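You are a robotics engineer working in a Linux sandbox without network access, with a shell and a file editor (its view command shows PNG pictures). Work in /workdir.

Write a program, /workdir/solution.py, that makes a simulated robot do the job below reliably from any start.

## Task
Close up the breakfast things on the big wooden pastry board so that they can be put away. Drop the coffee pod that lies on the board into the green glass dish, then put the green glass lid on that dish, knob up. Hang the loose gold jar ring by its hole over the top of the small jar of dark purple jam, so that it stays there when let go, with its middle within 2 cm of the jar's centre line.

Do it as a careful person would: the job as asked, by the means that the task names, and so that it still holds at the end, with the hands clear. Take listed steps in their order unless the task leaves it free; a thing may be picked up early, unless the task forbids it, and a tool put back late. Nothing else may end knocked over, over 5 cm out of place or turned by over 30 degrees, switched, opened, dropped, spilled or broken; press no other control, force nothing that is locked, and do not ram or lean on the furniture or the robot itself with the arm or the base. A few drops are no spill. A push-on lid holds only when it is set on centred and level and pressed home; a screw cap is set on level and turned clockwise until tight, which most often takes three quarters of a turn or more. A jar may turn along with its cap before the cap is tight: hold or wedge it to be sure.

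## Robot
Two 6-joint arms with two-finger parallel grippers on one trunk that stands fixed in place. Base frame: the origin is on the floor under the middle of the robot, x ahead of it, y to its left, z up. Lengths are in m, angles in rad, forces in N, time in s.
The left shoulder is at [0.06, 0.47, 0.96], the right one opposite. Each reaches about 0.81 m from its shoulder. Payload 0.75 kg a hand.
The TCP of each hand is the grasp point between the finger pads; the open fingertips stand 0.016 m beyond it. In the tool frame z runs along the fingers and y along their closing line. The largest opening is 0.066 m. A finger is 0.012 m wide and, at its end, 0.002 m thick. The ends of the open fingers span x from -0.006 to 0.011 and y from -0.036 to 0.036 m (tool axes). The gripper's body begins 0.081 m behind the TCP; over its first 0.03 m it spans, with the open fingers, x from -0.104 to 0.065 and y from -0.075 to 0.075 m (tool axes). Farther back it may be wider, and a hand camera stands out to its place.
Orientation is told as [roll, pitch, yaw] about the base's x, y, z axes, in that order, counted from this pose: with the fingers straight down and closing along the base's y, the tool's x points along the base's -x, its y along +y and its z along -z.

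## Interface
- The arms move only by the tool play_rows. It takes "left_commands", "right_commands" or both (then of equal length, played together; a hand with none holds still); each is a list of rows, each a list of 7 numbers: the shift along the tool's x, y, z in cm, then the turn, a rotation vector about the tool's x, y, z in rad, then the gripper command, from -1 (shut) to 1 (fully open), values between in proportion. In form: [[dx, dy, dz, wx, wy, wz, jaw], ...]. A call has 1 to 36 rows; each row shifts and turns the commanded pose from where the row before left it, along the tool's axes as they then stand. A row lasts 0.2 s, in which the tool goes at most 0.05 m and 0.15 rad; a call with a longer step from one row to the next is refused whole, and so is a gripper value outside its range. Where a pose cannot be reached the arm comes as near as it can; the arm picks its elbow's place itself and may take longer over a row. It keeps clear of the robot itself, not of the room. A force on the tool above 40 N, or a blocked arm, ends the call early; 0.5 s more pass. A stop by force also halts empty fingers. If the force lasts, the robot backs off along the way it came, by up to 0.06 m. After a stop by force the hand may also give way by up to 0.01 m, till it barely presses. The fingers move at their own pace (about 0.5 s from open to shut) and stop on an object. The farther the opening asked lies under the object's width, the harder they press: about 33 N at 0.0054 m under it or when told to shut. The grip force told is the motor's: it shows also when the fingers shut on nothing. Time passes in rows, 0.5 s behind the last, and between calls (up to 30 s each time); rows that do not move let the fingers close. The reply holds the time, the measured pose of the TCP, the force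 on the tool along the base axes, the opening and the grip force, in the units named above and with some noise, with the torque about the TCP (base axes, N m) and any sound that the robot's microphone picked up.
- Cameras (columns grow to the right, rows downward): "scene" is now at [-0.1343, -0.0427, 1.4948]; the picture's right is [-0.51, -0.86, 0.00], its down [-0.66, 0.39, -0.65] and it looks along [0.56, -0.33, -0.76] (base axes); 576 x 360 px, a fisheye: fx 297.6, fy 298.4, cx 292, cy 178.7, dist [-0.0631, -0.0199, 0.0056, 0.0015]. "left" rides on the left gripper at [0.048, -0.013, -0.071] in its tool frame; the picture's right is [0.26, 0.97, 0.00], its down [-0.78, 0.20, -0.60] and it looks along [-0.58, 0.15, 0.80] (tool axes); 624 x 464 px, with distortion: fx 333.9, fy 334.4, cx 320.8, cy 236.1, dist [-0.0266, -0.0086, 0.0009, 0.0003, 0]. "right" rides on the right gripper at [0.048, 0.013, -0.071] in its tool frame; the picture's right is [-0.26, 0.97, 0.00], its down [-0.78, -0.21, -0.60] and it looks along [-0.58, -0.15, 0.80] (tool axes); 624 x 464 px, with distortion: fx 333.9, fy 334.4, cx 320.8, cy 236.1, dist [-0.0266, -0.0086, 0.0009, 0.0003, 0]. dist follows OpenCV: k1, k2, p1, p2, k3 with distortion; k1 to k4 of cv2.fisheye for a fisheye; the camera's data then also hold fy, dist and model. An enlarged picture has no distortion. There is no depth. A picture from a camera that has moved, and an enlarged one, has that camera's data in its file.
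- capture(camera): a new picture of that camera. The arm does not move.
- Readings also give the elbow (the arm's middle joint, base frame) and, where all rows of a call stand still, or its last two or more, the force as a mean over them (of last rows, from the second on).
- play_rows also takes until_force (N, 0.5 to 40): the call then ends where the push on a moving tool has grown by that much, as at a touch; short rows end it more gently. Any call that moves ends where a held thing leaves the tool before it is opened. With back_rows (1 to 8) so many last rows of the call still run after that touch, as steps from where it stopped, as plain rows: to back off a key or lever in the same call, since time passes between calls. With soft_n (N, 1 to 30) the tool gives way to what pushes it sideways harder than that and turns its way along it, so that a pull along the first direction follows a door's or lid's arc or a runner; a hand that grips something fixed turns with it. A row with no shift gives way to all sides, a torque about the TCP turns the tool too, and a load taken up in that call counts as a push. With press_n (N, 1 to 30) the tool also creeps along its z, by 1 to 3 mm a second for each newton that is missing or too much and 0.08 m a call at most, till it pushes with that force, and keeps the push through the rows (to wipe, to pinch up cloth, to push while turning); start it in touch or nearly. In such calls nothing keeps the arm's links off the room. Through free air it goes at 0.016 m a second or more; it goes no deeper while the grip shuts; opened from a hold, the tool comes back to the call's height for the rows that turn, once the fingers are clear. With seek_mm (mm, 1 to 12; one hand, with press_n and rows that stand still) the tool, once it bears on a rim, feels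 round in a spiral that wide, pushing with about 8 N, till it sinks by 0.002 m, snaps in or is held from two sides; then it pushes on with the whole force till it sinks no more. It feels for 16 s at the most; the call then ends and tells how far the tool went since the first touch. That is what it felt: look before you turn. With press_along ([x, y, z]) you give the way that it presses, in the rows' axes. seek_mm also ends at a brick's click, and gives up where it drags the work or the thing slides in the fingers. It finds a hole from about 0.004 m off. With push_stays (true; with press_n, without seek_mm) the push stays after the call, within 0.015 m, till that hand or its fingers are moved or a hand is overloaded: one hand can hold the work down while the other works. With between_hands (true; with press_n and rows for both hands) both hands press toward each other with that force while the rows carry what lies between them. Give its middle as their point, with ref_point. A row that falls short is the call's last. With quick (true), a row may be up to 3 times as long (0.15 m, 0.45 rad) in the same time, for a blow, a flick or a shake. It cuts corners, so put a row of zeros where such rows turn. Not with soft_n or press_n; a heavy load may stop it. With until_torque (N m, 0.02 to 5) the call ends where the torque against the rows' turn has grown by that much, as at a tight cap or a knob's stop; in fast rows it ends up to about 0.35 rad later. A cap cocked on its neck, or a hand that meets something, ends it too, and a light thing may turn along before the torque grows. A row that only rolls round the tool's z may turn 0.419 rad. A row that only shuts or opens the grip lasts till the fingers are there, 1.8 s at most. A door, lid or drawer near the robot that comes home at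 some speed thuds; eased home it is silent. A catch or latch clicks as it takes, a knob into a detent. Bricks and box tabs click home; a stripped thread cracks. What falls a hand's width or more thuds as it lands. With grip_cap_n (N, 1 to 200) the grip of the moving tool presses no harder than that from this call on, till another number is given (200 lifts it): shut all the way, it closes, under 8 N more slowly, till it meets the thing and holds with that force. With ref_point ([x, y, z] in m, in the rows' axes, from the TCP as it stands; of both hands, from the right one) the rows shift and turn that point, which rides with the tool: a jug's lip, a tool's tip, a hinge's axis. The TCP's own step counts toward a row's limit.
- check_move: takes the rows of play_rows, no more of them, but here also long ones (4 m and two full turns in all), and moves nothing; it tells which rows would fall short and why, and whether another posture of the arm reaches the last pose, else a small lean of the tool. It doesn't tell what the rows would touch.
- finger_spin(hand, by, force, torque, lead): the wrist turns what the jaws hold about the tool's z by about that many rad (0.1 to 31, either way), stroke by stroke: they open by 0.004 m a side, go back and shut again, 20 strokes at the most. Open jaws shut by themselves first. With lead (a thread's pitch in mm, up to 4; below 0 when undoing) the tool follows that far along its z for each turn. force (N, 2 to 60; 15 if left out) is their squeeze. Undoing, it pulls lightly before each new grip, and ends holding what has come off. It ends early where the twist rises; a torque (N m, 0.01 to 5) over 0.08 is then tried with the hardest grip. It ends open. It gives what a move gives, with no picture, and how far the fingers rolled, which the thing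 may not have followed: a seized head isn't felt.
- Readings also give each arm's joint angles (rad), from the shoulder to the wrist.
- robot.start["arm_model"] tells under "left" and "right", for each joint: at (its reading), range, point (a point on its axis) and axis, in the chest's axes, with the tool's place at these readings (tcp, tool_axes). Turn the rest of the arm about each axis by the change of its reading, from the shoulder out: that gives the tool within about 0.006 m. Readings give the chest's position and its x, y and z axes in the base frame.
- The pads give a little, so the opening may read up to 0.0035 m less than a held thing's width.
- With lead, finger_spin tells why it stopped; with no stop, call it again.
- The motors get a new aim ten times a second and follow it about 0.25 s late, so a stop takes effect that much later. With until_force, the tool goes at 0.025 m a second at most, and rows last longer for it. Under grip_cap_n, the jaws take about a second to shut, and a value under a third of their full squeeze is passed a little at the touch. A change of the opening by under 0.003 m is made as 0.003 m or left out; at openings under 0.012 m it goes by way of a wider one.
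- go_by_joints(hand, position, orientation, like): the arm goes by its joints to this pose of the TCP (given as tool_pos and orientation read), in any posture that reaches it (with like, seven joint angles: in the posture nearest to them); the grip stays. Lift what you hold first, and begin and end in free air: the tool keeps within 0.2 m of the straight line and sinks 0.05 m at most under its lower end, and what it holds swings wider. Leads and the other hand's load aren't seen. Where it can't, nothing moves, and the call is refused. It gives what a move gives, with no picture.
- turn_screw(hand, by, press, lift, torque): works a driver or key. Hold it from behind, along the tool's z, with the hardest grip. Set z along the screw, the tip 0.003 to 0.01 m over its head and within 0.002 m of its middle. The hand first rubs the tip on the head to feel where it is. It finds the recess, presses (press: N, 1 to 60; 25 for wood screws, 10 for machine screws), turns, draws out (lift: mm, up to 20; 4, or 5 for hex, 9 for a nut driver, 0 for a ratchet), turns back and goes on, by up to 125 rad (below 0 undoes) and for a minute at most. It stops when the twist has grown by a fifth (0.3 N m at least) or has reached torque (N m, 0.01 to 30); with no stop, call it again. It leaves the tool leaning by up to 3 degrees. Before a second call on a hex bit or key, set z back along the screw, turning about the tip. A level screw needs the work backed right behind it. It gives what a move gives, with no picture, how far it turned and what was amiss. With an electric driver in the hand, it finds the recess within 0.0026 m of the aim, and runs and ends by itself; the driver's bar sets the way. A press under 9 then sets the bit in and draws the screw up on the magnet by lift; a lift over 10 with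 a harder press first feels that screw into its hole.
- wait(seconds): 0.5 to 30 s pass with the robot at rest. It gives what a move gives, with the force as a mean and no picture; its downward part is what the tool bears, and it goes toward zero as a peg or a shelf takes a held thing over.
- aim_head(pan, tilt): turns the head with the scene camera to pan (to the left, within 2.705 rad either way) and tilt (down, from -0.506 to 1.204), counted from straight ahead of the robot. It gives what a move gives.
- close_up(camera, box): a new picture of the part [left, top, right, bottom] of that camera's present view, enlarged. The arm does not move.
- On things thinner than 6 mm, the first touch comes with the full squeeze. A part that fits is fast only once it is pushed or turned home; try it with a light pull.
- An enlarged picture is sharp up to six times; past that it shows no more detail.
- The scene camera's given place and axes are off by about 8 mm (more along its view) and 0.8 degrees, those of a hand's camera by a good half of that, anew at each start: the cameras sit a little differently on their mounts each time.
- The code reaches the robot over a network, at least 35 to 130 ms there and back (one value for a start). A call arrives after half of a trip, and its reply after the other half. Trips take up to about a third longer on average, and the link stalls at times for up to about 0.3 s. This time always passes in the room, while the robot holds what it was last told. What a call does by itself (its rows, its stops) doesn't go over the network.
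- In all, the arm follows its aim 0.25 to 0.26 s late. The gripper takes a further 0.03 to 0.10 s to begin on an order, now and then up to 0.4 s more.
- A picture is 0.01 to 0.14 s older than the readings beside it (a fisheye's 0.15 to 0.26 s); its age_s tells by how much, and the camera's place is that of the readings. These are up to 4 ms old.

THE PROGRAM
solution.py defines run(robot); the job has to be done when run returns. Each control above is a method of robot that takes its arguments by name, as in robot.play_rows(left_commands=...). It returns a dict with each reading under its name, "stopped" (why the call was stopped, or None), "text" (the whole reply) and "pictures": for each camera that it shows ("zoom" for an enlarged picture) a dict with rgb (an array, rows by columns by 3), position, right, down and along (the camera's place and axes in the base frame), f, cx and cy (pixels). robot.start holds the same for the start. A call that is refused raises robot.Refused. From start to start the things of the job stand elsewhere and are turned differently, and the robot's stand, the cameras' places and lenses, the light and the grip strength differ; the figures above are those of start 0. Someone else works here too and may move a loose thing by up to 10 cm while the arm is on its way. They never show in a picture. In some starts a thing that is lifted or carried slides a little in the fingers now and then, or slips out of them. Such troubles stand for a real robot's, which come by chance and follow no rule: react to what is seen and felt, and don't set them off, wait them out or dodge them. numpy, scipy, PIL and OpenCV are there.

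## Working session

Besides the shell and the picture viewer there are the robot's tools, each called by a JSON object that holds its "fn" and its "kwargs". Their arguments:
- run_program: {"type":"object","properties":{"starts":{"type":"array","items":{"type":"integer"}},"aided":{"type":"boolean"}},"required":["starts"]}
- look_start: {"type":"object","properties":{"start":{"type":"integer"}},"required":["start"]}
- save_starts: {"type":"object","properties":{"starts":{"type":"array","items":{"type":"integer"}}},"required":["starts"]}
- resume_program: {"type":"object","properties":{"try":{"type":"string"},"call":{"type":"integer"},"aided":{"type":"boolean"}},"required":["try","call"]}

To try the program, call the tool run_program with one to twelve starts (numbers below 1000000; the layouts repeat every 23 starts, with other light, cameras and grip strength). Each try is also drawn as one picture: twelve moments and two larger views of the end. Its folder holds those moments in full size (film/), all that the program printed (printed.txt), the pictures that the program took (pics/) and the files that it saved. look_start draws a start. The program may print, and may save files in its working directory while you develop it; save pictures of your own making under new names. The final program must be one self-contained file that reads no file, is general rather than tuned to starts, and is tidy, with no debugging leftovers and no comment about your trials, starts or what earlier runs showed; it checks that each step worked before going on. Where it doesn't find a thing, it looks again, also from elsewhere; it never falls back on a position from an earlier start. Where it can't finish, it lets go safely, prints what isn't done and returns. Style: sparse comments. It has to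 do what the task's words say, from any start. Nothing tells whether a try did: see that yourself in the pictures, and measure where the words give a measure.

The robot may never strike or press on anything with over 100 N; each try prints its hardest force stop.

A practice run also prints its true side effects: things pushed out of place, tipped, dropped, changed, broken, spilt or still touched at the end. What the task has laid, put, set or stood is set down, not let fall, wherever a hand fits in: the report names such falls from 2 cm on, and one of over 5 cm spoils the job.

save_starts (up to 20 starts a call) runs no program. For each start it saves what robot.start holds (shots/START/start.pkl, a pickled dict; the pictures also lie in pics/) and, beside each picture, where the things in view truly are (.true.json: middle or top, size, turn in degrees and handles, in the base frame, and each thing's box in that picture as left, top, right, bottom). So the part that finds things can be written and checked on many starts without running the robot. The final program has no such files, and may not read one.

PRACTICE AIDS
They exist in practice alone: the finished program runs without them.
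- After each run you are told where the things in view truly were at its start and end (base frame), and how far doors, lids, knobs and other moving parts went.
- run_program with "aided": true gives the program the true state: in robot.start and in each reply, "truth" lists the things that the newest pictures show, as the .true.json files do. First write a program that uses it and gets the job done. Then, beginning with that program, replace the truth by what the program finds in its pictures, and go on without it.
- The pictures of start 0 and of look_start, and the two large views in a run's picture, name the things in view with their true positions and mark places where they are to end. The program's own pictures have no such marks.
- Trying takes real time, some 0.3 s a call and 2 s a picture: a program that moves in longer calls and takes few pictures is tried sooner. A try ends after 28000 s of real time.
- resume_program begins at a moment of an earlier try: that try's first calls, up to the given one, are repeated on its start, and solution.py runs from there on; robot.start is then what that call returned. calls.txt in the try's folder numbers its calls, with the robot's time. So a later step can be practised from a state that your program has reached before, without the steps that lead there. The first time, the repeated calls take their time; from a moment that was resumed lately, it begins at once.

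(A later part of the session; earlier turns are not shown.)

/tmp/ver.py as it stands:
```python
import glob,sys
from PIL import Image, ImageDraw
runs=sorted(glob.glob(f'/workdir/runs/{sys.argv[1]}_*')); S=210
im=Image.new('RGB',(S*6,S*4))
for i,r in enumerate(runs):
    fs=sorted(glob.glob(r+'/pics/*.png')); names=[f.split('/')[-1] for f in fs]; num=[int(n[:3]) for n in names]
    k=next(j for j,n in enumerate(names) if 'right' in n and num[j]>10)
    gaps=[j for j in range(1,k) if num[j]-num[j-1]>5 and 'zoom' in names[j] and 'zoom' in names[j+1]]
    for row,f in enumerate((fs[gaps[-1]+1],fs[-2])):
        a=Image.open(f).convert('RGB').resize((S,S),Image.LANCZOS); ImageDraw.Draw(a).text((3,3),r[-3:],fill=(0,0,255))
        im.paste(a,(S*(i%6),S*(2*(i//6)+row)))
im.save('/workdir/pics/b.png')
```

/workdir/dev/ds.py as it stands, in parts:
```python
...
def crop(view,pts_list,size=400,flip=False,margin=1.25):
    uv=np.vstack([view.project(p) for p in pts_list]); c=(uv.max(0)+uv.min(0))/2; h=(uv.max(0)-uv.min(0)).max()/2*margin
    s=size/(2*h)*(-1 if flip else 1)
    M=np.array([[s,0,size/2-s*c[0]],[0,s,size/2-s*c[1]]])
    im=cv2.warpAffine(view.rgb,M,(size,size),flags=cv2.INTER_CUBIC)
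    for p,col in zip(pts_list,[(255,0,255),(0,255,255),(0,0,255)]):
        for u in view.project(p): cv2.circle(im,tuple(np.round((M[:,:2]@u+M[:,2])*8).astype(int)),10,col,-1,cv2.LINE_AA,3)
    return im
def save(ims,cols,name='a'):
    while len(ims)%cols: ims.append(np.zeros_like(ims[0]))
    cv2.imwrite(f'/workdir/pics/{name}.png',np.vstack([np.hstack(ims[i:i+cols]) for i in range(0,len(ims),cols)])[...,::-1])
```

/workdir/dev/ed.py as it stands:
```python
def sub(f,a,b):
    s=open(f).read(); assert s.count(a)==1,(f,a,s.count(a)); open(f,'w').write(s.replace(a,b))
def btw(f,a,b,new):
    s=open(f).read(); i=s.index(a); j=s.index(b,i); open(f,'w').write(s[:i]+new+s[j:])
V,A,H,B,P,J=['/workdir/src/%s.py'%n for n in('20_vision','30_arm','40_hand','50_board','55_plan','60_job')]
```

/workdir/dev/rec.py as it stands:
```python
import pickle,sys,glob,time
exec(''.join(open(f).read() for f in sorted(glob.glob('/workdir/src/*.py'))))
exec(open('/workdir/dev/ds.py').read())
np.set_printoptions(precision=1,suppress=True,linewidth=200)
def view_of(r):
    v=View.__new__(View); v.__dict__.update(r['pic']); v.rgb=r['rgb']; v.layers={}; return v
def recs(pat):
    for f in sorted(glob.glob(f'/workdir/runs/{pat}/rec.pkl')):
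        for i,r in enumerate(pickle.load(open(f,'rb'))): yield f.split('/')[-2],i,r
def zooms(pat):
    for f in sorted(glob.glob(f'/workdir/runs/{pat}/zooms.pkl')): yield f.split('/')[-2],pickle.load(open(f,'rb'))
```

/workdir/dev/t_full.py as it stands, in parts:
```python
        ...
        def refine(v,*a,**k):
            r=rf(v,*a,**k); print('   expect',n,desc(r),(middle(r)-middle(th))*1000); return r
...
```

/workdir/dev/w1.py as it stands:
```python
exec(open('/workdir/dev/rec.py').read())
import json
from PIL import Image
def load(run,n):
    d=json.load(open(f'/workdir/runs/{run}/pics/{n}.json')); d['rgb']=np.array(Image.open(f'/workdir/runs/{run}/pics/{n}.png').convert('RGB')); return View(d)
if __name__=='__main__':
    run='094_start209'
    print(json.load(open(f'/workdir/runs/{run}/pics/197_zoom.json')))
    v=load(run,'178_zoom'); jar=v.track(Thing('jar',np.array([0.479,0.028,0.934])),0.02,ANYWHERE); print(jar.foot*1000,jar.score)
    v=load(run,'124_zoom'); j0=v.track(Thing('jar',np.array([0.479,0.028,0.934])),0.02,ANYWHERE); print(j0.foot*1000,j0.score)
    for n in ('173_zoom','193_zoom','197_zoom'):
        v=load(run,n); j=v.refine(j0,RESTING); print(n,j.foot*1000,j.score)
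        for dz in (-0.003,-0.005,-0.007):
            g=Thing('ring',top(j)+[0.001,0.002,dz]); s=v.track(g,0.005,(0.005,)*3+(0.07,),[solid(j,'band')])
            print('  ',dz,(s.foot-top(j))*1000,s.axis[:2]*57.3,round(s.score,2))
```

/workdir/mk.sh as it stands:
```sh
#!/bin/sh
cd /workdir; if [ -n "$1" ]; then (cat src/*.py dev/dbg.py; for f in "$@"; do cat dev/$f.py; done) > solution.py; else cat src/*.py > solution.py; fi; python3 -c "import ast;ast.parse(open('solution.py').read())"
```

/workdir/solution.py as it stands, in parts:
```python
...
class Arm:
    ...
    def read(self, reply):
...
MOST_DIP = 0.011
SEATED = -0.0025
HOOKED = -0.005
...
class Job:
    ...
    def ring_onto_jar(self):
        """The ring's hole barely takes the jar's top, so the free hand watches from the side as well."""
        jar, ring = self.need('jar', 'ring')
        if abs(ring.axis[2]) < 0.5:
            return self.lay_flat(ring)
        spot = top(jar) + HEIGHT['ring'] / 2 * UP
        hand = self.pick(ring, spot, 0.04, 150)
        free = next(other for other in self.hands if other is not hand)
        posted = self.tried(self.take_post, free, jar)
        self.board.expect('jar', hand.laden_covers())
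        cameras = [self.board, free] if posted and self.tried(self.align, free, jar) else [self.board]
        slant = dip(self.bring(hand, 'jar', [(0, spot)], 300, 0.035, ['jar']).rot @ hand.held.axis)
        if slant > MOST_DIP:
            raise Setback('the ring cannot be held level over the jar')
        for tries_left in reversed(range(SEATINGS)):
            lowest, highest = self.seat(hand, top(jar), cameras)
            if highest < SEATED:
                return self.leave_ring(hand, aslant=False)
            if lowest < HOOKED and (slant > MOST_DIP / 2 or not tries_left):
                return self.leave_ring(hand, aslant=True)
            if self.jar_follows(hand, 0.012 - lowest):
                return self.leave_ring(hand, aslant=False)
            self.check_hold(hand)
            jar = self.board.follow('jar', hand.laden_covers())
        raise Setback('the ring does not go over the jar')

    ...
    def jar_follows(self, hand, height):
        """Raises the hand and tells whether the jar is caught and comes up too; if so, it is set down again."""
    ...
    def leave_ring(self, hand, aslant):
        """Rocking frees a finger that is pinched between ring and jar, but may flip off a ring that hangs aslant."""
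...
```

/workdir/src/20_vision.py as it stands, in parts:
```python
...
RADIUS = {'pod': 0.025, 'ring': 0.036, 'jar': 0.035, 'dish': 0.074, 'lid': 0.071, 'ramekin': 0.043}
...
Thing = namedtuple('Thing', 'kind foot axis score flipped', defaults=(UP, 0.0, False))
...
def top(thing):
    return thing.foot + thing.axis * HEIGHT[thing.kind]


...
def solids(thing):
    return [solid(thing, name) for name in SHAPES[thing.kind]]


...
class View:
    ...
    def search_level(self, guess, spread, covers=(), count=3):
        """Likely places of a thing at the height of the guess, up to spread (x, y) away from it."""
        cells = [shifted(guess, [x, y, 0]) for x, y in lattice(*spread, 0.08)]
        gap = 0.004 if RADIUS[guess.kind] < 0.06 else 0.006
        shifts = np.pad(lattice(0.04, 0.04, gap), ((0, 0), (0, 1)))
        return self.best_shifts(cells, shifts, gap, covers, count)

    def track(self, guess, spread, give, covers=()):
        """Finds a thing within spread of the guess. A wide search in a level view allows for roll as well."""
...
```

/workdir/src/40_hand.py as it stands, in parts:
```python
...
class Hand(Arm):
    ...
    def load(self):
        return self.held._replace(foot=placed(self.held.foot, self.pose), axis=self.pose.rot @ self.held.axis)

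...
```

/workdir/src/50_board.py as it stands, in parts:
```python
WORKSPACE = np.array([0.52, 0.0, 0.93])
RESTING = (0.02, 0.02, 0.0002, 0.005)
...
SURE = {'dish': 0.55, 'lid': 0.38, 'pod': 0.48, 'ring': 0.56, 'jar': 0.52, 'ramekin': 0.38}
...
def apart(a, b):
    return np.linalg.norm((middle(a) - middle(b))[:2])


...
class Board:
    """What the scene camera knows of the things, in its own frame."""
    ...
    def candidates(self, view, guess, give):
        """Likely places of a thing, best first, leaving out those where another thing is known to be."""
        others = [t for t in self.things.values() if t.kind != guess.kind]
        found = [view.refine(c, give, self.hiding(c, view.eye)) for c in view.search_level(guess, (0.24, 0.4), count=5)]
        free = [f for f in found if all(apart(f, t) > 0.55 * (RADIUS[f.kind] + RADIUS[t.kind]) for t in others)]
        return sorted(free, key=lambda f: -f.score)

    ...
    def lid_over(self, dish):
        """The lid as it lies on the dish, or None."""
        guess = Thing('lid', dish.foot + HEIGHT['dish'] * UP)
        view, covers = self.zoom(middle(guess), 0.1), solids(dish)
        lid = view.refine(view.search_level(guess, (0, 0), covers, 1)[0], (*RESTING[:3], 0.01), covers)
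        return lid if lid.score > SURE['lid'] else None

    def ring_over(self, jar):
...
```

```bash
cd /workdir && python3 /tmp/ver.py 107; cmp solution.py bak/solution_107.py && echo same
```

```text
same
```

View /workdir/pics/b.png

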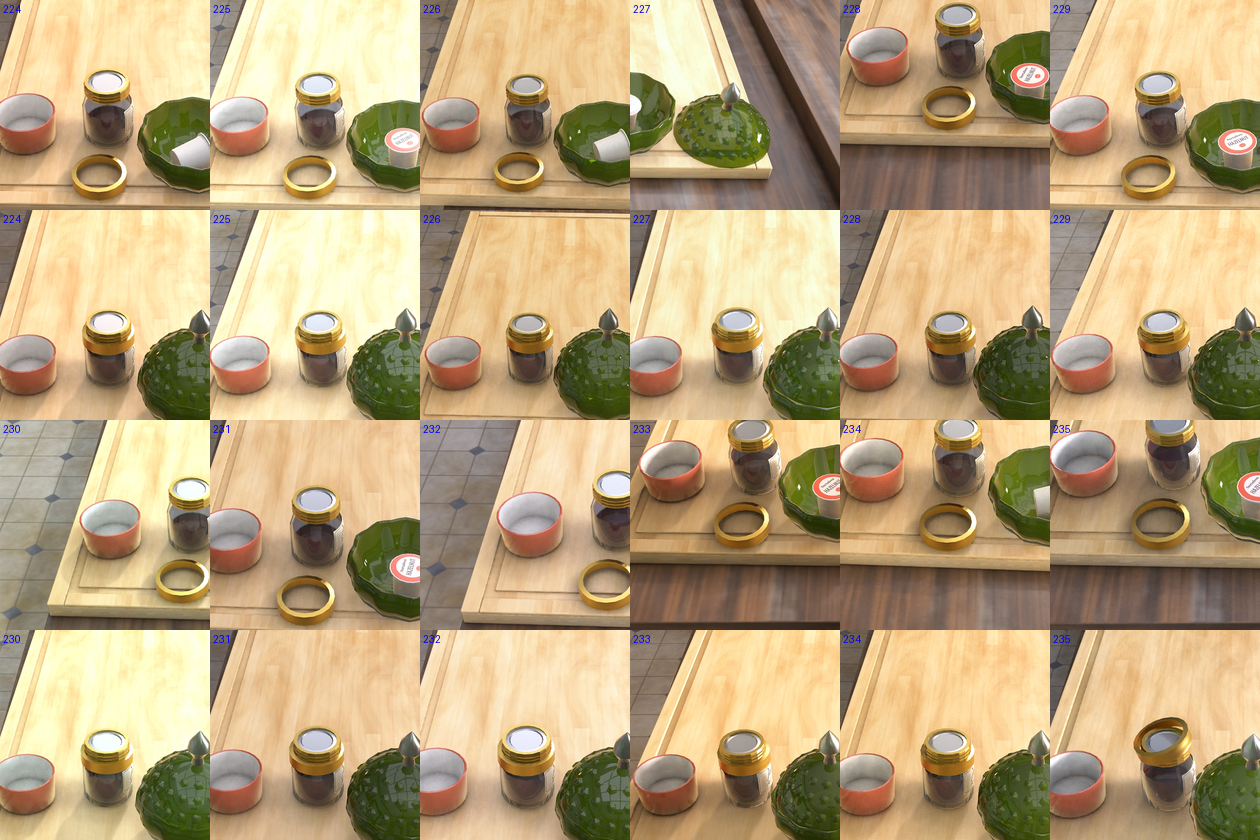

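```bash
cd /workdir && tail -32 runs/107_start235/calls.txt | awk '{printf "%s:%s:%s ",$1,$2,substr($4,1,2)}'; sed -i 's/fs\[gaps\[-1\]+1\]/fs[gaps[0]+1]/' /tmp/ver.py; python3 - <<'E'
from PIL import Image, ImageDraw
import glob,json
def Z(r): return sorted(glob.glob(f'/workdir/runs/107_start{r}/pics/*.png'))
def pod(r):
    fs=Z(r); k=next(j for j,f in enumerate(fs) if 'right' in f and j>8); l=max(j for j in range(k) if 'left' in fs[j]); return fs[l+4]
fs=Z(235); m=[j for j,f in enumerate(fs) if 'zoom' in f and json.load(open(f[:-3]+'json'))['position'][2]<1.4]
sel=[pod(230),pod(232),fs[m[-1]-1],fs[m[-1]]]
im=Image.new('RGB',(1400,350))
for i,f in enumerate(sel):
    a=Image.open(f).convert('RGB'); w,h=a.size; s=min(w,h)*(0.3 if i>1 else 0.5)
    a=a.crop((w/2-s,h/2-s,w/2+s,h/2+s)).resize((350,350),Image.LANCZOS)
    if i==3: a=a.rotate(180)
    ImageDraw.Draw(a).text((3,3),f[-22:],fill=(0,0,255)); im.paste(a,(350*i,0))
im.save('/workdir/pics/a.png')
E
```

```text
122:106.2:pl 123:106.2:cl 124:106.3:cl 125:107.3:pl 126:109.5:pl 127:112.6:pl 128:116.6:pl 129:116.7:cl 130:116.9:cl 131:121.0:pl 132:121.1:cl 133:121.3:cl 134:126.2:pl 135:127.0:pl 136:127.0:cl 137:127.3:cl 138:129.8:pl 139:129.8:cl 140:133.0:pl 141:134.4:pl 142:139.0:pl 143:141.3:pl 144:145.5:pl 145:146.3:go 146:148.1:pl 147:150.4:pl 148:155.2:pl 149:156.0:go 150:156.8:pl 151:156.8:cl 152:156.9:cl 153:157.1:cl 
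```

View /workdir/pics/a.png

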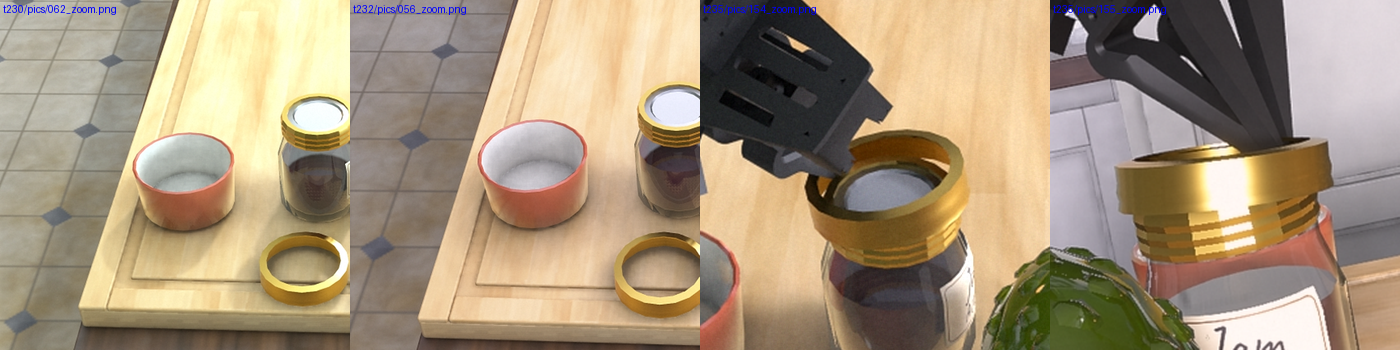

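```bash
cd /workdir && python3 - <<'E'
exec(open('/workdir/dev/ed.py').read())
sub(J,'''            if highest < SEATED:
                return self.leave_ring(hand, aslant=False)
            if lowest < HOOKED and (slant > MOST_DIP / 2 or not tries_left):
                return self.leave_ring(hand, aslant=True)
            if self.jar_follows(hand, 0.012 - lowest):
                return self.leave_ring(hand, aslant=False)
''','''            will_do = lowest < HOOKED and (slant > MOST_DIP / 2 or not tries_left)
            if highest < SEATED or will_do or self.jar_follows(hand, 0.012 - lowest):
                return self.leave_ring(hand, aslant=highest >= SEATED)
''')
E
./mk.sh; awk 'length>120' solution.py; cp solution.py bak/solution_108.py; cp -r src bak/src_108
cat > /tmp/ver.py <<'E'
import glob,sys,json
from PIL import Image, ImageDraw
runs=sorted(glob.glob(f'/workdir/runs/{sys.argv[1]}_*')); S=190
im=Image.new('RGB',(S*6,S*4))
for i,r in enumerate(runs):
    fs=sorted(glob.glob(r+'/pics/*.png')); names=[f.split('/')[-1] for f in fs]
    k=next(j for j,n in enumerate(names) if 'right' in n and int(n[:3])>10); l=max(j for j in range(k) if 'left' in names[j])
    cx=lambda j:json.load(open(fs[j][:-3]+'json'))['cx']
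    p=next(j for j in range(l+3,k) if abs(cx(j)-cx(j+1))<12)
    for row,f in enumerate((fs[p],fs[-2])):
        a=Image.open(f).convert('RGB').resize((S,S),Image.LANCZOS); ImageDraw.Draw(a).text((3,3),r[-3:],fill=(0,0,255))
        im.paste(a,(S*(i%6),S*(2*(i//6)+row)))
im.save('/workdir/pics/b.png')
E
python3 /tmp/ver.py 107 && echo ok
```

```text
ok
```

{"fn": "run_program", "kwargs": {"starts": [236,237,238,239,240,241,242,243,244,245,246,247]}}

```text
start 236: the program ran to its end; ended at 157 s after 158 calls; force stops 0; side effects: none; picture: runs/108_start236/film.png
truly, at the start (base frame, m): coffee pod middle [0.389, 0.235, 0.956], turned 0.0 degrees; candy dish middle [0.409, 0.015, 0.967], turned 0.0 degrees; candy dish lid middle [0.409, -0.135, 0.983], turned 0.0 degrees; jar ring middle [0.391, 0.14, 0.942], turned 0.0 degrees; preserve jar middle [0.484, 0.13, 0.98], turned 0.0 degrees; ramekin middle [0.479, 0.245, 0.957], turned 0.0 degrees
truly, at the end (base frame, m): candy dish middle [0.409, 0.015, 0.967], turned 0.0 degrees; candy dish lid middle [0.409, 0.014, 1.049], turned 38.0 degrees; jar ring middle [0.488, 0.128, 1.004], turned -22.0 degrees; preserve jar middle [0.485, 0.129, 0.98], turned 0.0 degrees; ramekin middle [0.479, 0.245, 0.957], turned 0.0 degrees
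truly, parts that move: island top drawer slides from 0 (shut) to 410 (open) mm: 0 at the start, 0 to 0 on the way, 0 at the end
Done.

start 237: the program ran to its end; ended at 148 s after 154 calls; force stops 0; side effects: none; picture: runs/108_start237/film.png
truly, at the start (base frame, m): coffee pod middle [0.394, 0.135, 0.956], turned 0.0 degrees; candy dish middle [0.414, -0.085, 0.967], turned 0.0 degrees; candy dish lid middle [0.414, -0.235, 0.983], turned 0.0 degrees; jar ring middle [0.396, 0.04, 0.942], turned 0.0 degrees; preserve jar middle [0.489, 0.03, 0.98], turned 0.0 degrees; ramekin middle [0.484, 0.145, 0.957], turned 0.0 degrees
truly, at the end (base frame, m): coffee pod middle [0.419, -0.083, 0.962], turned -11.0 degrees; candy dish middle [0.414, -0.085, 0.967], turned 0.0 degrees; candy dish lid middle [0.417, -0.151, 1.049], turned 26.0 degrees; jar ring middle [0.396, 0.04, 0.942], turned 0.0 degrees; preserve jar middle [0.489, 0.03, 0.98], turned 0.0 degrees; ramekin middle [0.484, 0.145, 0.957], turned 0.0 degrees
truly, parts that move: island top drawer slides from 0 (shut) to 410 (open) mm: 0 at the start, 0 to 0 on the way, 0 at the end
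Setback: the right arm was stopped: stopped in row 11 (right hand): the held thing left the tool; the commanded pose is now the measured one
Setback: the lid is not where it was
Setback: the lid is not where it was
Setback: the lid is not where it was
Setback: the lid is not where it was
Setback: the lid is not where it was
Not done: lid onto dish, ring onto jar

start 238: the program ran to its end; ended at 161 s after 156 calls; force stops 0; side effects: none; picture: runs/108_start238/film.png
truly, at the start (base frame, m): coffee pod middle [0.457, 0.235, 0.956], turned 0.0 degrees; candy dish middle [0.477, 0.015, 0.967], turned 0.0 degrees; candy dish lid middle [0.477, -0.135, 0.983], turned 0.0 degrees; jar ring middle [0.459, 0.14, 0.942], turned 0.0 degrees; preserve jar middle [0.552, 0.13, 0.98], turned 0.0 degrees; ramekin middle [0.547, 0.245, 0.957], turned 0.0 degrees
truly, at the end (base frame, m): candy dish middle [0.477, 0.015, 0.967], turned 0.0 degrees; candy dish lid middle [0.479, 0.014, 1.049], turned 18.0 degrees; jar ring middle [0.554, 0.13, 1.004], turned -28.0 degrees; preserve jar middle [0.552, 0.131, 0.98], turned -4.0 degrees; ramekin middle [0.547, 0.245, 0.957], turned 0.0 degrees
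truly, parts that move: island top drawer slides from 0 (shut) to 410 (open) mm: 0 at the start, 0 to 0 on the way, 0 at the end
Done.

start 239: the program ran to its end; ended at 152 s after 146 calls; force stops 0; side effects: none; picture: runs/108_start239/film.png
truly, at the start (base frame, m): coffee pod middle [0.475, 0.185, 0.956], turned 0.0 degrees; candy dish middle [0.495, -0.035, 0.967], turned 0.0 degrees; candy dish lid middle [0.495, -0.185, 0.983], turned 0.0 degrees; jar ring middle [0.477, 0.09, 0.942], turned 0.0 degrees; preserve jar middle [0.57, 0.08, 0.98], turned 0.0 degrees; ramekin middle [0.565, 0.195, 0.957], turned 0.0 degrees
truly, at the end (base frame, m): candy dish middle [0.495, -0.035, 0.967], turned 0.0 degrees; candy dish lid middle [0.496, -0.035, 1.049], turned 24.0 degrees; jar ring middle [0.575, 0.079, 1.004], turned -40.0 degrees; preserve jar middle [0.573, 0.08, 0.98], turned -4.0 degrees; ramekin middle [0.565, 0.195, 0.957], turned 0.0 degrees
Done.

start 240: the program ran to its end; ended at 148 s after 142 calls; force stops 0; side effects: none; picture: runs/108_start240/film.png
truly, at the start (base frame, m): coffee pod middle [0.4, 0.135, 0.956], turned 0.0 degrees; candy dish middle [0.42, -0.085, 0.967], turned 0.0 degrees; candy dish lid middle [0.42, -0.235, 0.983], turned 0.0 degrees; jar ring middle [0.402, 0.04, 0.942], turned 0.0 degrees; preserve jar middle [0.495, 0.03, 0.98], turned 0.0 degrees; ramekin middle [0.49, 0.145, 0.957], turned 0.0 degrees
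truly, at the end (base frame, m): candy dish middle [0.42, -0.085, 0.967], turned 0.0 degrees; candy dish lid middle [0.422, -0.082, 1.049], turned 34.0 degrees; jar ring middle [0.499, 0.027, 1.004], turned 13.0 degrees; preserve jar middle [0.498, 0.026, 0.98], turned 0.0 degrees; ramekin middle [0.49, 0.145, 0.957], turned 0.0 degrees
truly, parts that move: island top drawer slides from 0 (shut) to 410 (open) mm: 0 at the start, 0 to 0 on the way, 0 at the end
Done.

start 241: the program ran to its end; ended at 146 s after 145 calls; force stops 0; side effects: none; picture: runs/108_start241/film.png
truly, at the start (base frame, m): coffee pod middle [0.489, 0.185, 0.956], turned 0.0 degrees; candy dish middle [0.509, -0.035, 0.967], turned 0.0 degrees; candy dish lid middle [0.509, -0.185, 0.983], turned 0.0 degrees; jar ring middle [0.491, 0.09, 0.942], turned 0.0 degrees; preserve jar middle [0.584, 0.08, 0.98], turned 0.0 degrees; ramekin middle [0.579, 0.195, 0.957], turned 0.0 degrees
truly, at the end (base frame, m): candy dish middle [0.509, -0.035, 0.967], turned 0.0 degrees; candy dish lid middle [0.508, -0.034, 1.049], turned 25.0 degrees; jar ring middle [0.59, 0.079, 1.004], turned -27.0 degrees; preserve jar middle [0.588, 0.08, 0.98], turned -6.0 degrees; ramekin middle [0.579, 0.195, 0.957], turned 0.0 degrees
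truly, parts that move: island top drawer slides from 0 (shut) to 410 (open) mm: 0 at the start, 0 to 0 on the way, 0 at the end
Done.

start 242: the program ran to its end; ended at 147 s after 144 calls; force stops 0; side effects: none; picture: runs/108_start242/film.png
truly, at the start (base frame, m): coffee pod middle [0.555, 0.226, 0.956], turned 0.0 degrees; candy dish middle [0.575, 0.006, 0.967], turned 0.0 degrees; candy dish lid middle [0.575, -0.144, 0.983], turned 0.0 degrees; jar ring middle [0.557, 0.131, 0.942], turned 0.0 degrees; preserve jar middle [0.65, 0.121, 0.98], turned 0.0 degrees
truly, at the end (base frame, m): candy dish middle [0.575, 0.006, 0.967], turned 0.0 degrees; candy dish lid middle [0.572, 0.004, 1.049], turned -4.0 degrees; jar ring middle [0.654, 0.12, 1.004], turned 35.0 degrees; preserve jar middle [0.652, 0.119, 0.98], turned 3.0 degrees
truly, parts that move: island top drawer slides from 0 (shut) to 410 (open) mm: 0 at the start, 0 to 0 on the way, 0 at the end
Done.

start 243: the program ran to its end; ended at 167 s after 166 calls; force stops 0; side effects: none; picture: runs/108_start243/film.png
truly, at the start (base frame, m): coffee pod middle [0.474, 0.185, 0.956], turned 0.0 degrees; candy dish middle [0.494, -0.035, 0.967], turned 0.0 degrees; candy dish lid middle [0.494, -0.185, 0.983], turned 0.0 degrees; jar ring middle [0.476, 0.09, 0.942], turned 0.0 degrees; preserve jar middle [0.569, 0.08, 0.98], turned 0.0 degrees; ramekin middle [0.564, 0.195, 0.957], turned 0.0 degrees
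truly, at the end (base frame, m): candy dish middle [0.494, -0.035, 0.967], turned 0.0 degrees; candy dish lid middle [0.495, -0.036, 1.049], turned 21.0 degrees; jar ring middle [0.571, 0.08, 1.004], turned -35.0 degrees; preserve jar middle [0.569, 0.081, 0.98], turned -6.0 degrees; ramekin middle [0.564, 0.195, 0.957], turned 0.0 degrees
truly, parts that move: island top drawer slides from 0 (shut) to 410 (open) mm: 0 at the start, 0 to 0 on the way, 0 at the end
Setback: the lid has been moved
Done.

start 244: the program ran to its end; ended at 148 s after 146 calls; force stops 0; side effects: none; picture: runs/108_start244/film.png
truly, at the start (base frame, m): coffee pod middle [0.495, 0.185, 0.956], turned 0.0 degrees; candy dish middle [0.515, -0.035, 0.967], turned 0.0 degrees; candy dish lid middle [0.515, -0.185, 0.983], turned 0.0 degrees; jar ring middle [0.497, 0.09, 0.942], turned 0.0 degrees; preserve jar middle [0.59, 0.08, 0.98], turned 0.0 degrees; ramekin middle [0.585, 0.195, 0.957], turned 0.0 degrees
truly, at the end (base frame, m): candy dish middle [0.515, -0.035, 0.967], turned 0.0 degrees; candy dish lid middle [0.516, -0.036, 1.049], turned 25.0 degrees; jar ring middle [0.588, 0.073, 1.004], turned -35.0 degrees; preserve jar middle [0.586, 0.074, 0.98], turned 1.0 degrees; ramekin middle [0.585, 0.195, 0.957], turned 0.0 degrees
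truly, parts that move: island top drawer slides from 0 (shut) to 410 (open) mm: 0 at the start, 0 to 0 on the way, 0 at the end
Done.

start 245: the program ran to its end; ended at 166 s after 154 calls; force stops 0; side effects: none; picture: runs/108_start245/film.png
truly, at the start (base frame, m): coffee pod middle [0.503, 0.135, 0.956], turned 0.0 degrees; candy dish middle [0.523, -0.085, 0.967], turned 0.0 degrees; candy dish lid middle [0.523, -0.235, 0.983], turned 0.0 degrees; jar ring middle [0.505, 0.04, 0.942], turned 0.0 degrees; preserve jar middle [0.598, 0.03, 0.98], turned 0.0 degrees; ramekin middle [0.593, 0.145, 0.957], turned 0.0 degrees
truly, at the end (base frame, m): candy dish middle [0.523, -0.085, 0.967], turned 0.0 degrees; candy dish lid middle [0.524, -0.085, 1.049], turned 33.0 degrees; jar ring middle [0.601, 0.031, 1.004], turned -35.0 degrees; preserve jar middle [0.599, 0.031, 0.98], turned -5.0 degrees
truly, parts that move: island top drawer slides from 0 (shut) to 410 (open) mm: 0 at the start, 0 to 0 on the way, 0 at the end
Done.

start 246: the program ran to its end; ended at 138 s after 139 calls; force stops 0; side effects: none; picture: runs/108_start246/film.png
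truly, at the start (base frame, m): coffee pod middle [0.463, 0.185, 0.956], turned 0.0 degrees; candy dish middle [0.483, -0.035, 0.967], turned 0.0 degrees; candy dish lid middle [0.483, -0.185, 0.983], turned 0.0 degrees; jar ring middle [0.465, 0.09, 0.942], turned 0.0 degrees; preserve jar middle [0.558, 0.08, 0.98], turned 0.0 degrees; ramekin middle [0.553, 0.195, 0.957], turned 0.0 degrees
truly, at the end (base frame, m): candy dish middle [0.483, -0.035, 0.967], turned 0.0 degrees; candy dish lid middle [0.483, -0.035, 1.049], turned 39.0 degrees; jar ring middle [0.564, 0.078, 1.004], turned 20.0 degrees; preserve jar middle [0.562, 0.078, 0.98], turned -9.0 degrees; ramekin middle [0.553, 0.195, 0.957], turned 0.0 degrees
truly, parts that move: island top drawer slides from 0 (shut) to 410 (open) mm: 0 at the start, 0 to 0 on the way, 0 at the end
Done.

start 247: the program ran to its end; ended at 156 s after 152 calls; force stops 0; side effects: none; picture: runs/108_start247/film.png
truly, at the start (base frame, m): coffee pod middle [0.464, 0.135, 0.956], turned 0.0 degrees; candy dish middle [0.484, -0.085, 0.967], turned 0.0 degrees; candy dish lid middle [0.484, -0.235, 0.983], turned 0.0 degrees; jar ring middle [0.466, 0.04, 0.942], turned 0.0 degrees; preserve jar middle [0.559, 0.03, 0.98], turned 0.0 degrees
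truly, at the end (base frame, m): candy dish middle [0.484, -0.085, 0.967], turned 0.0 degrees; candy dish lid middle [0.485, -0.084, 1.049], turned 41.0 degrees; jar ring middle [0.563, 0.028, 1.004], turned -35.0 degrees; preserve jar middle [0.561, 0.028, 0.98], turned -1.0 degrees
truly, parts that move: island top drawer slides from 0 (shut) to 410 (open) mm: 0 at the start, 0 to 0 on the way, 0 at the end
Done.
```

```bash
cd /workdir && awk 'NR>55 && NR<95{printf "%s:%s ",$1,substr($4,1,2)}' runs/108_start237/calls.txt; python3 - <<'E'
from PIL import Image, ImageDraw
import glob
r='/workdir/runs/108_start237/'
fs=[sorted(glob.glob(r+'pics/*.png'))[-1],sorted(glob.glob(r+'pics/*right.png'))[-1]]
im=Image.new('RGB',(800,330))
for i,f in enumerate(fs):
    a=Image.open(f).convert('RGB'); a.thumbnail((440,330),Image.LANCZOS)
    if i: a=a.rotate(180)
    im.paste(a,(340*i,0))
im.save('/workdir/pics/a.png')
E
```

```text
56:cl 57:cl 58:cl 59:pl 60:pl 61:cl 62:ca 63:pl 64:pl 65:pl 66:ca 67:pl 68:ca 69:pl 70:pl 71:pl 72:ca 73:pl 74:pl 75:pl 76:pl 77:go 78:pl 79:cl 80:cl 81:cl 82:cl 83:cl 84:cl 85:cl 86:pl 87:pl 88:cl 89:ca 90:pl 91:pl 92:go 93:pl 94:cl 
```

View /workdir/pics/a.png

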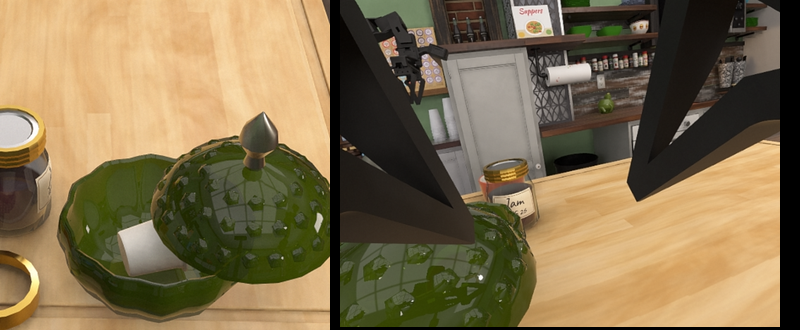

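```bash
cd /workdir && python3 - <<'E'
exec(open('/workdir/dev/ed.py').read())
sub(B,'''        lid = view.refine(view.search_level(guess, (0, 0), covers, 1)[0], (*RESTING[:3], 0.01), covers)
        return lid if lid.score > SURE['lid'] else None
''','''        lid = view.refine(view.search_level(guess, (0.08, 0.08), covers, 1)[0], (*RESTING[:3], 0.01), covers)
        return lid if lid.score > SURE['lid'] and apart(lid, dish) < RADIUS['dish'] + 0.005 else None
''')
sub(B,'"""The lid as it lies on the dish, or None."""','"""The lid as it lies anywhere on the dish\'s rim, or None."""')
E
cat > dev/w7.py <<'E'
__name__='x'
exec(open('/workdir/dev/w1.py').read())
import os
pos,neg=[],[]
for d in sorted(glob.glob('/workdir/runs/10[378]_*')+glob.glob('/workdir/runs/094_*')+glob.glob('/workdir/runs/088_*')):
    run=d.split('/')[-1]; ns=sorted(f[:-4] for f in os.listdir(d+'/pics') if f.endswith('png'))
    zs=[n for n in ns if 'zoom' in n]; b=Board(None)
    g=b.candidates(load(run,zs[0]),Thing('dish',WORKSPACE),(0.02,0.02,0.01,0.005))[0]
    dish=load(run,zs[1]).track(g,0.01,(0.02,0.02,0.002,0.005))
    def lo(n):
        v=load(run,n); gs=Thing('lid',top(dish)); c=solids(dish)
        o=[v.refine(v.search_level(gs,s,c,1)[0],(*RESTING[:3],0.01),c) for s in ((0,0),(0.08,0.08))]
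        return run[-3:]+':'+'/'.join('%.0f@%.0f'%(100*l.score,1000*apart(l,dish)) for l in o[(abs(o[0].score-o[1].score)<0.01):])
    pos.append(lo(ns[-1])); neg.append(lo(zs[1]))
print(*pos); print(*neg)
E
python3 dev/w7.py 2>&1 | tail -5
```

```text
               ~~^^^^^^^^
  File "/workdir/dev/w7.py", line 13, in lo
    return run[-3:]+':'+'/'.join('%.0f@%.0f'%(100*l.score,1000*apart(l,dish)) for l in o[(abs(o[0].score-o[1].score)<0.01):])
                                                                                       ~^^^^^^^^^^^^^^^^^^^^^^^^^^^^^^^^^^^^
TypeError: slice indices must be integers or None or have an __index__ method
```

```bash
cd /workdir && cat dev/w7.py && diff -r src bak/src_108; wc -l solution.py; cat mk.sh
```

```text
__name__='x'
exec(open('/workdir/dev/w1.py').read())
import os
pos,neg=[],[]
for d in sorted(glob.glob('/workdir/runs/10[378]_*')+glob.glob('/workdir/runs/094_*')+glob.glob('/workdir/runs/088_*')):
    run=d.split('/')[-1]; ns=sorted(f[:-4] for f in os.listdir(d+'/pics') if f.endswith('png'))
    zs=[n for n in ns if 'zoom' in n]; b=Board(None)
    g=b.candidates(load(run,zs[0]),Thing('dish',WORKSPACE),(0.02,0.02,0.01,0.005))[0]
    dish=load(run,zs[1]).track(g,0.01,(0.02,0.02,0.002,0.005))
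    def lo(n):
        v=load(run,n); gs=Thing('lid',top(dish)); c=solids(dish)
        o=[v.refine(v.search_level(gs,s,c,1)[0],(*RESTING[:3],0.01),c) for s in ((0,0),(0.08,0.08))]
        return run[-3:]+':'+'/'.join('%.0f@%.0f'%(100*l.score,1000*apart(l,dish)) for l in o[(abs(o[0].score-o[1].score)<0.01):])
    pos.append(lo(ns[-1])); neg.append(lo(zs[1]))
print(*pos); print(*neg)
diff -r src/50_board.py bak/src_108/50_board.py
164c164
<         """The lid as it lies anywhere on the dish's rim, or None."""
---
>         """The lid as it lies on the dish, or None."""
167,168c167,168
<         lid = view.refine(view.search_level(guess, (0.08, 0.08), covers, 1)[0], (*RESTING[:3], 0.01), covers)
<         return lid if lid.score > SURE['lid'] and apart(lid, dish) < RADIUS['dish'] + 0.005 else None
---
>         lid = view.refine(view.search_level(guess, (0, 0), covers, 1)[0], (*RESTING[:3], 0.01), covers)
>         return lid if lid.score > SURE['lid'] else None
1281 solution.py
#!/bin/sh
cd /workdir; if [ -n "$1" ]; then (cat src/*.py dev/dbg.py; for f in "$@"; do cat dev/$f.py; done) > solution.py; else cat src/*.py > solution.py; fi; python3 -c "import ast;ast.parse(open('solution.py').read())"
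```

```bash
cd /workdir && sed -i 's/o\[(abs(o\[0\].score-o\[1\].score)<0.01):\]/o[int(abs(o[0].score-o[1].score)<0.01):]/' dev/w7.py && time timeout 560 python3 dev/w7.py
```

```text
174:58@5/33@37 175:65@5/28@31 176:62@2/25@35 177:58@3 178:67@3 179:60@5/37@40 180:59@2/20@32 181:64@3/19@36 182:66@4/26@27 183:65@1/28@35 184:67@3 185:66@3 200:63@2 201:66@1 202:59@1/34@41 203:69@3/26@20 204:67@2/18@32 205:60@4/21@27 206:63@3/34@36 207:62@1/22@28 208:65@1 209:59@2/19@106 210:61@1/33@35 211:65@2 212:67@0 213:72@2 214:57@6 215:64@1/35@39 216:58@4/25@28 217:65@1 218:63@2/27@29 219:70@4 220:60@2/38@42 221:62@0/32@41 222:66@3/28@26 223:67@1/34@37 224:69@2 225:56@1/35@41 226:67@1/22@26 227:58@5/27@36 228:67@4/25@28 229:66@5 230:62@2/24@33 231:68@3 232:74@1 233:56@3/34@35 234:61@3/29@26 235:64@1 236:66@2 237:27@56/73@68 238:68@3 239:60@3/31@38 240:64@3 241:62@1/31@38 242:63@4/31@48 243:68@2 244:61@4/35@38 245:67@2/24@33 246:61@0/32@37 247:61@1/20@32
174:9@28/29@39 175:13@27/15@28 176:19@26/13@30 177:11@25/18@31 178:20@24/14@26 179:8@29/23@39 180:16@29/10@32 181:18@23/16@28 182:13@30 183:17@35 184:22@25/14@30 185:18@34 200:21@24/15@27 201:17@24/19@28 202:5@29/25@41 203:16@29/12@32 204:18@25/14@27 205:9@30/11@30 206:22@27/23@32 207:17@25/13@28 208:19@31 209:22@19 210:22@28/31@35 211:18@22/15@36 212:11@20/31@35 213:21@20/23@30 214:21@21/28@31 215:21@29/31@39 216:17@28 217:20@36 218:14@31 219:13@31 220:10@30/26@41 221:20@30/26@41 222:20@27/11@30 223:16@25/29@37 224:21@24/14@27 225:19@30/24@39 226:18@30/10@32 227:20@24/17@29 228:12@29/16@29 229:21@23/18@35 230:22@25/14@27 231:17@20/19@29 232:22@17 233:21@27/29@35 234:19@25/15@31 235:14@18/38@36 236:26@24/34@38 237:23@19 238:13@25/19@28 239:7@23/28@38 240:22@18 241:18@26/26@40 242:14@36/22@47 243:17@24/14@26 244:13@27/25@37 245:18@27/16@29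 246:11@28/28@37 247:21@24/17@27
real	0m27.637s
user	0m25.664s
sys	0m1.722s
```

```bash
cd /workdir && ls src && cat src/50_board.py
```

```text
10_head.py
20_vision.py
30_arm.py
40_hand.py
50_board.py
55_plan.py
60_job.py
WORKSPACE = np.array([0.52, 0.0, 0.93])
RESTING = (0.02, 0.02, 0.0002, 0.005)
ANYWHERE = (0.03, 0.03, 0.03, 0.005)
SHOULDER = 0.062
HEAD_AIMS = [(0.0, 0.75), (0.3, 0.6), (-0.3, 0.9)]
SURE = {'dish': 0.55, 'lid': 0.38, 'pod': 0.48, 'ring': 0.56, 'jar': 0.52, 'ramekin': 0.38}

# What the gripper keeps clear of: tubes (inner radius, outer radius, top) in mm.
TUBES = {
    'dish': [(62, 74, 66), (50, 74, 30), (-99, 74, 10)],
    'lid': [(-99, 71, 16), (-99, 66, 32), (-99, 53, 45), (-99, 33, 53), (-99, 14, 98)],
    'pod': [(-99, 25, 46)],
    'jar': [(-99, 35, 72), (-99, 31, 92)],
    'ring': [(29, 36, 16)],
    'ramekin': [(-99, 43, 46)],
}


def apart(a, b):
    return np.linalg.norm((middle(a) - middle(b))[:2])


def freedom(thing):
    """How far the fit of a thing at rest may go from the guess."""
    return RESTING if abs(thing.axis[2]) > 0.999 else (0.02, 0.02, 0.001, 0.1)


def convincing(view, thing, covers=()):
    """Whether a fit is good enough; a jar also has to be dark below its band, which a ring is not."""
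    if thing.kind == 'jar':
        edges = outline(thing, view.eye, covers)
        jam = Edges(*(e[edges.points[:, 2] < thing.foot[2] + 0.06] for e in edges))
        if len(jam.points) > 12 and np.tanh(view.contrasts(jam, np.zeros((1, 3)), 0.007) @ DARK).mean() < 0.35:
            return False
    return thing.score > SURE[thing.kind]


class Board:
    """What the scene camera knows of the things, in its own frame."""

    def __init__(self, robot):
        self.robot = robot
        self.things, self.missed = {}, []
        self.level = WORKSPACE[2]
        self.wide = None

    def aim(self, pan, tilt):
        self.robot.aim_head(pan=pan, tilt=tilt)
        self.robot.wait(seconds=0.5)
        self.wide = View(self.robot.capture(camera='scene')['pictures']['scene'])

    def zoom(self, spot, radius):
        return View(self.robot.close_up(camera='scene', box=self.wide.box(spot, radius))['pictures']['zoom'])

    def candidates(self, view, guess, give):
        """Likely places of a thing, best first, leaving out those where another thing is known to be."""
        others = [t for t in self.things.values() if t.kind != guess.kind]
        found = [view.refine(c, give, self.hiding(c, view.eye)) for c in view.search_level(guess, (0.24, 0.4), count=5)]
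        free = [f for f in found if all(apart(f, t) > 0.55 * (RADIUS[f.kind] + RADIUS[t.kind]) for t in others)]
        return sorted(free, key=lambda f: -f.score)

    def survey(self):
        """Finds the things on the board, and its height from their sizes in the pictures."""
        views = {}
        overview = self.zoom(WORKSPACE, 0.4)
        for kind in SHAPES:
            if kind in self.things:
                continue
            for guess in self.candidates(overview, Thing(kind, WORKSPACE), (0.02, 0.02, 0.01, 0.005))[:3]:
                views[kind] = self.zoom(middle(guess), 0.1)
                thing = views[kind].track(guess, 0.01, ANYWHERE)
                if convincing(views[kind], thing):
                    self.things[kind] = thing
                    break
        heights = [t.foot[2] for t in self.things.values() if t.kind != 'dish']
        self.level = np.median(heights or [self.level])
        for kind in views.keys() & self.things.keys():
            ray = self.things[kind].foot - views[kind].eye
            foot = views[kind].eye + ray * (self.level - views[kind].eye[2]) / ray[2]
            self.things[kind] = views[kind].refine(Thing(kind, foot), RESTING)

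    def hiding(self, thing, eye, but=None):
        """The solids of the things that may stand between an eye and a thing."""
        def distance(t):
            return np.linalg.norm((middle(t) - eye)[:2])

        return [cloud for other in self.things.values() for cloud in solids(other)
                if other.kind not in (thing.kind, but) and distance(other) < distance(thing) + 0.03]

    def examine(self, guess, camera):
        """The convincing fits of a thing at rest near a guess."""
        view = camera.zoom(middle(guess), 0.1)
        covers = [cover + 0.1 * (cover - cover.mean(0)) for cover in self.hiding(guess, view.eye)]
        ways = (False, True) if guess.kind == 'ring' else (False,)
        fits = [view.refine(guess._replace(flipped=way), freedom(guess), covers) for way in ways]
        if guess.kind in ('pod', 'ring'):
            # One that looks too small for its place has fallen off the board.
            sized = [view.refine(fit, (*ANYWHERE[:3], freedom(guess)[3]), covers) for fit in fits]
            fits += [fit for fit in sized if middle(fit)[2] < middle(guess)[2] - 0.011]
        return [fit for fit in fits if convincing(view, fit, covers)]

    def search(self, view, kind, on_edge):
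        """Likely places of a thing anywhere on the board, in any way that it can lie, or else on its edge."""
        lying = [unit(np.append(a, 0.16)) for a in CIRCLE[::4]]
        centre = np.append(WORKSPACE[:2], self.level + HEIGHT[kind] / 2)
        guesses = [centred(kind, centre, axis) for axis in [UP] + ([-UP] + lying if kind == 'pod' else [])]
        if on_edge:
            guesses = [centred(kind, centre + 0.025 * UP, np.append(a, 0)) for a in CIRCLE[:20:3]]
        return sorted((f for g in guesses for f in self.candidates(view, g, freedom(g))), key=lambda f: -f.score)

    def find(self, kind, camera, on_edge=False):
        """Looks for a thing where it was, then all over the board."""
        fits = self.examine(self.things[kind], camera) if kind in self.things else []
        if not fits:
            guesses = self.search(camera.zoom(WORKSPACE, 0.4), kind, on_edge)[:4]
            fits = [fit for guess in guesses for fit in self.examine(guess, camera)]
        if fits:
            self.things[kind] = max(fits, key=lambda fit: fit.score - 0.05 * fit.flipped)
        return bool(fits)

    def expect(self, kind, covers):
        """Makes sure that a thing has not been moved, unless this view of it has twice given a false alarm."""
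        thing = self.things[kind]
        covers = covers + self.hiding(thing, self.wide.eye)
        false_alarms = sum(t.kind == kind and apart(t, thing) < 0.003 for t in self.missed)
        if false_alarms < 2 and len(outline(thing, self.wide.eye, covers).points) > 32:
            seen = self.zoom(middle(thing), 0.1).refine(thing, freedom(thing), covers)
            # The dish stands out well, but its near edge has a pale band that can pass for the board.
            least, slack = (SURE[kind], 0.01) if kind == 'dish' else (0.33, 0.005)
            if seen.score < least or apart(seen, thing) > slack:
                self.missed.append(thing)
                raise Setback(f'the {kind} has been moved')

    def near(self, guess, covers):
        """A standing thing within a few centimetres of a guess and at its height, or None."""
        view = self.zoom(middle(guess), 0.1)
        covers = covers + self.hiding(guess, view.eye, 'ring')
        seen = view.refine(view.search_level(guess, (0, 0), covers, 1)[0], RESTING, covers)
        return seen._replace(axis=guess.axis) if seen.score > 0.8 * SURE[guess.kind] else None

    def follow(self, kind, covers):
        """Notes where a thing has been nudged to."""
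        self.things[kind] = self.near(self.things[kind], covers) or self.things[kind]
        return self.things[kind]

    def lifted(self, kind, rise, covers):
        """Whether a thing has come up with a hand."""
        guess = shifted(self.things[kind], rise)
        seen = self.near(guess, covers)
        return bool(seen) and apart(seen, guess) < min(0.4 * rise[2], 0.007)

    def lookalikes(self, thing, bias=0):
        """The solids against which a thing's outline does not show."""
        return [solid(self.things['jar'], 'band') + bias] if thing.kind == 'ring' else []

    def pod_share(self, dish):
        """The share of the dish's opening that is both redder and paler than its green glass."""
        disc = np.pad(np.linspace(0.05, 1, 15)[:, None, None] ** 0.5 * 0.06 * CIRCLE, ((0, 0), (0, 0), (0, 1)))
        colours = self.zoom(middle(dish), 0.1).sample(dish.foot + HEIGHT['dish'] * UP + disc, 0.003)
        excess = (colours - np.median(colours, axis=(0, 1))) @ np.transpose([[-1, 0, 1], [-1, 1, 0]])
        return np.mean(excess.min(-1) > 0.5)

    def lid_over(self, dish):
        """The lid as it lies anywhere on the dish's rim, or None."""
        guess = Thing('lid', dish.foot + HEIGHT['dish'] * UP)
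        view, covers = self.zoom(middle(guess), 0.1), solids(dish)
        lid = view.refine(view.search_level(guess, (0.08, 0.08), covers, 1)[0], (*RESTING[:3], 0.01), covers)
        return lid if lid.score > SURE['lid'] and apart(lid, dish) < RADIUS['dish'] + 0.005 else None

    def ring_over(self, jar):
        """The ring on the jar, or None. It lies on the jar's shoulder, or hangs aslant from the jar's top."""
        view, covers = self.zoom(top(jar), 0.1), [solid(jar, 'band')]
        leans = [np.append(lean, 0) for lean in lattice(0.7, 0.7, 0.175) if np.linalg.norm(lean) < 0.8]
        hanging = [centred('ring', top(jar) + 0.006 * UP + 0.013 * (lean - np.linalg.norm(lean) * UP),
                           turn(np.cross(UP, lean)) @ UP) for lean in leans]
        shifts = lattice(0.004, 0.004, 0.002) @ across(unit(top(jar) - view.eye))
        fits = [view.refine(view.best_shifts(guesses, shifts, 0.002, covers, 1)[0], (0.002, 0.002, 0.002, 0.05),
                            covers, (3, 2, 2)) for guesses in (hanging, [Thing('ring', jar.foot + SHOULDER * UP)])]
        ring = max(fits, key=lambda fit: fit.score)
        return ring if ring.score > 0.45 else None

    def gaps(self, points, without=()):
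        """The least distance of the points from the board and from each thing."""
        gaps = {'board': points[:, 2].min() - self.level}
        for kind, thing in self.things.items():
            if kind not in without:
                inner, outer, height = np.array(TUBES[kind]).T[..., None] / 1000
                radial = np.hypot(*(points[:, :2] - middle(thing)[:2]).T)
                beside = np.maximum(radial - outer, inner - radial)
                above = points[:, 2] - middle(thing)[2] + HEIGHT[kind] / 2 - height
                corner = (beside > 0) & (above > 0)
                gaps[kind] = np.where(corner, np.hypot(beside, above), np.maximum(beside, above)).min()
        return gaps
```

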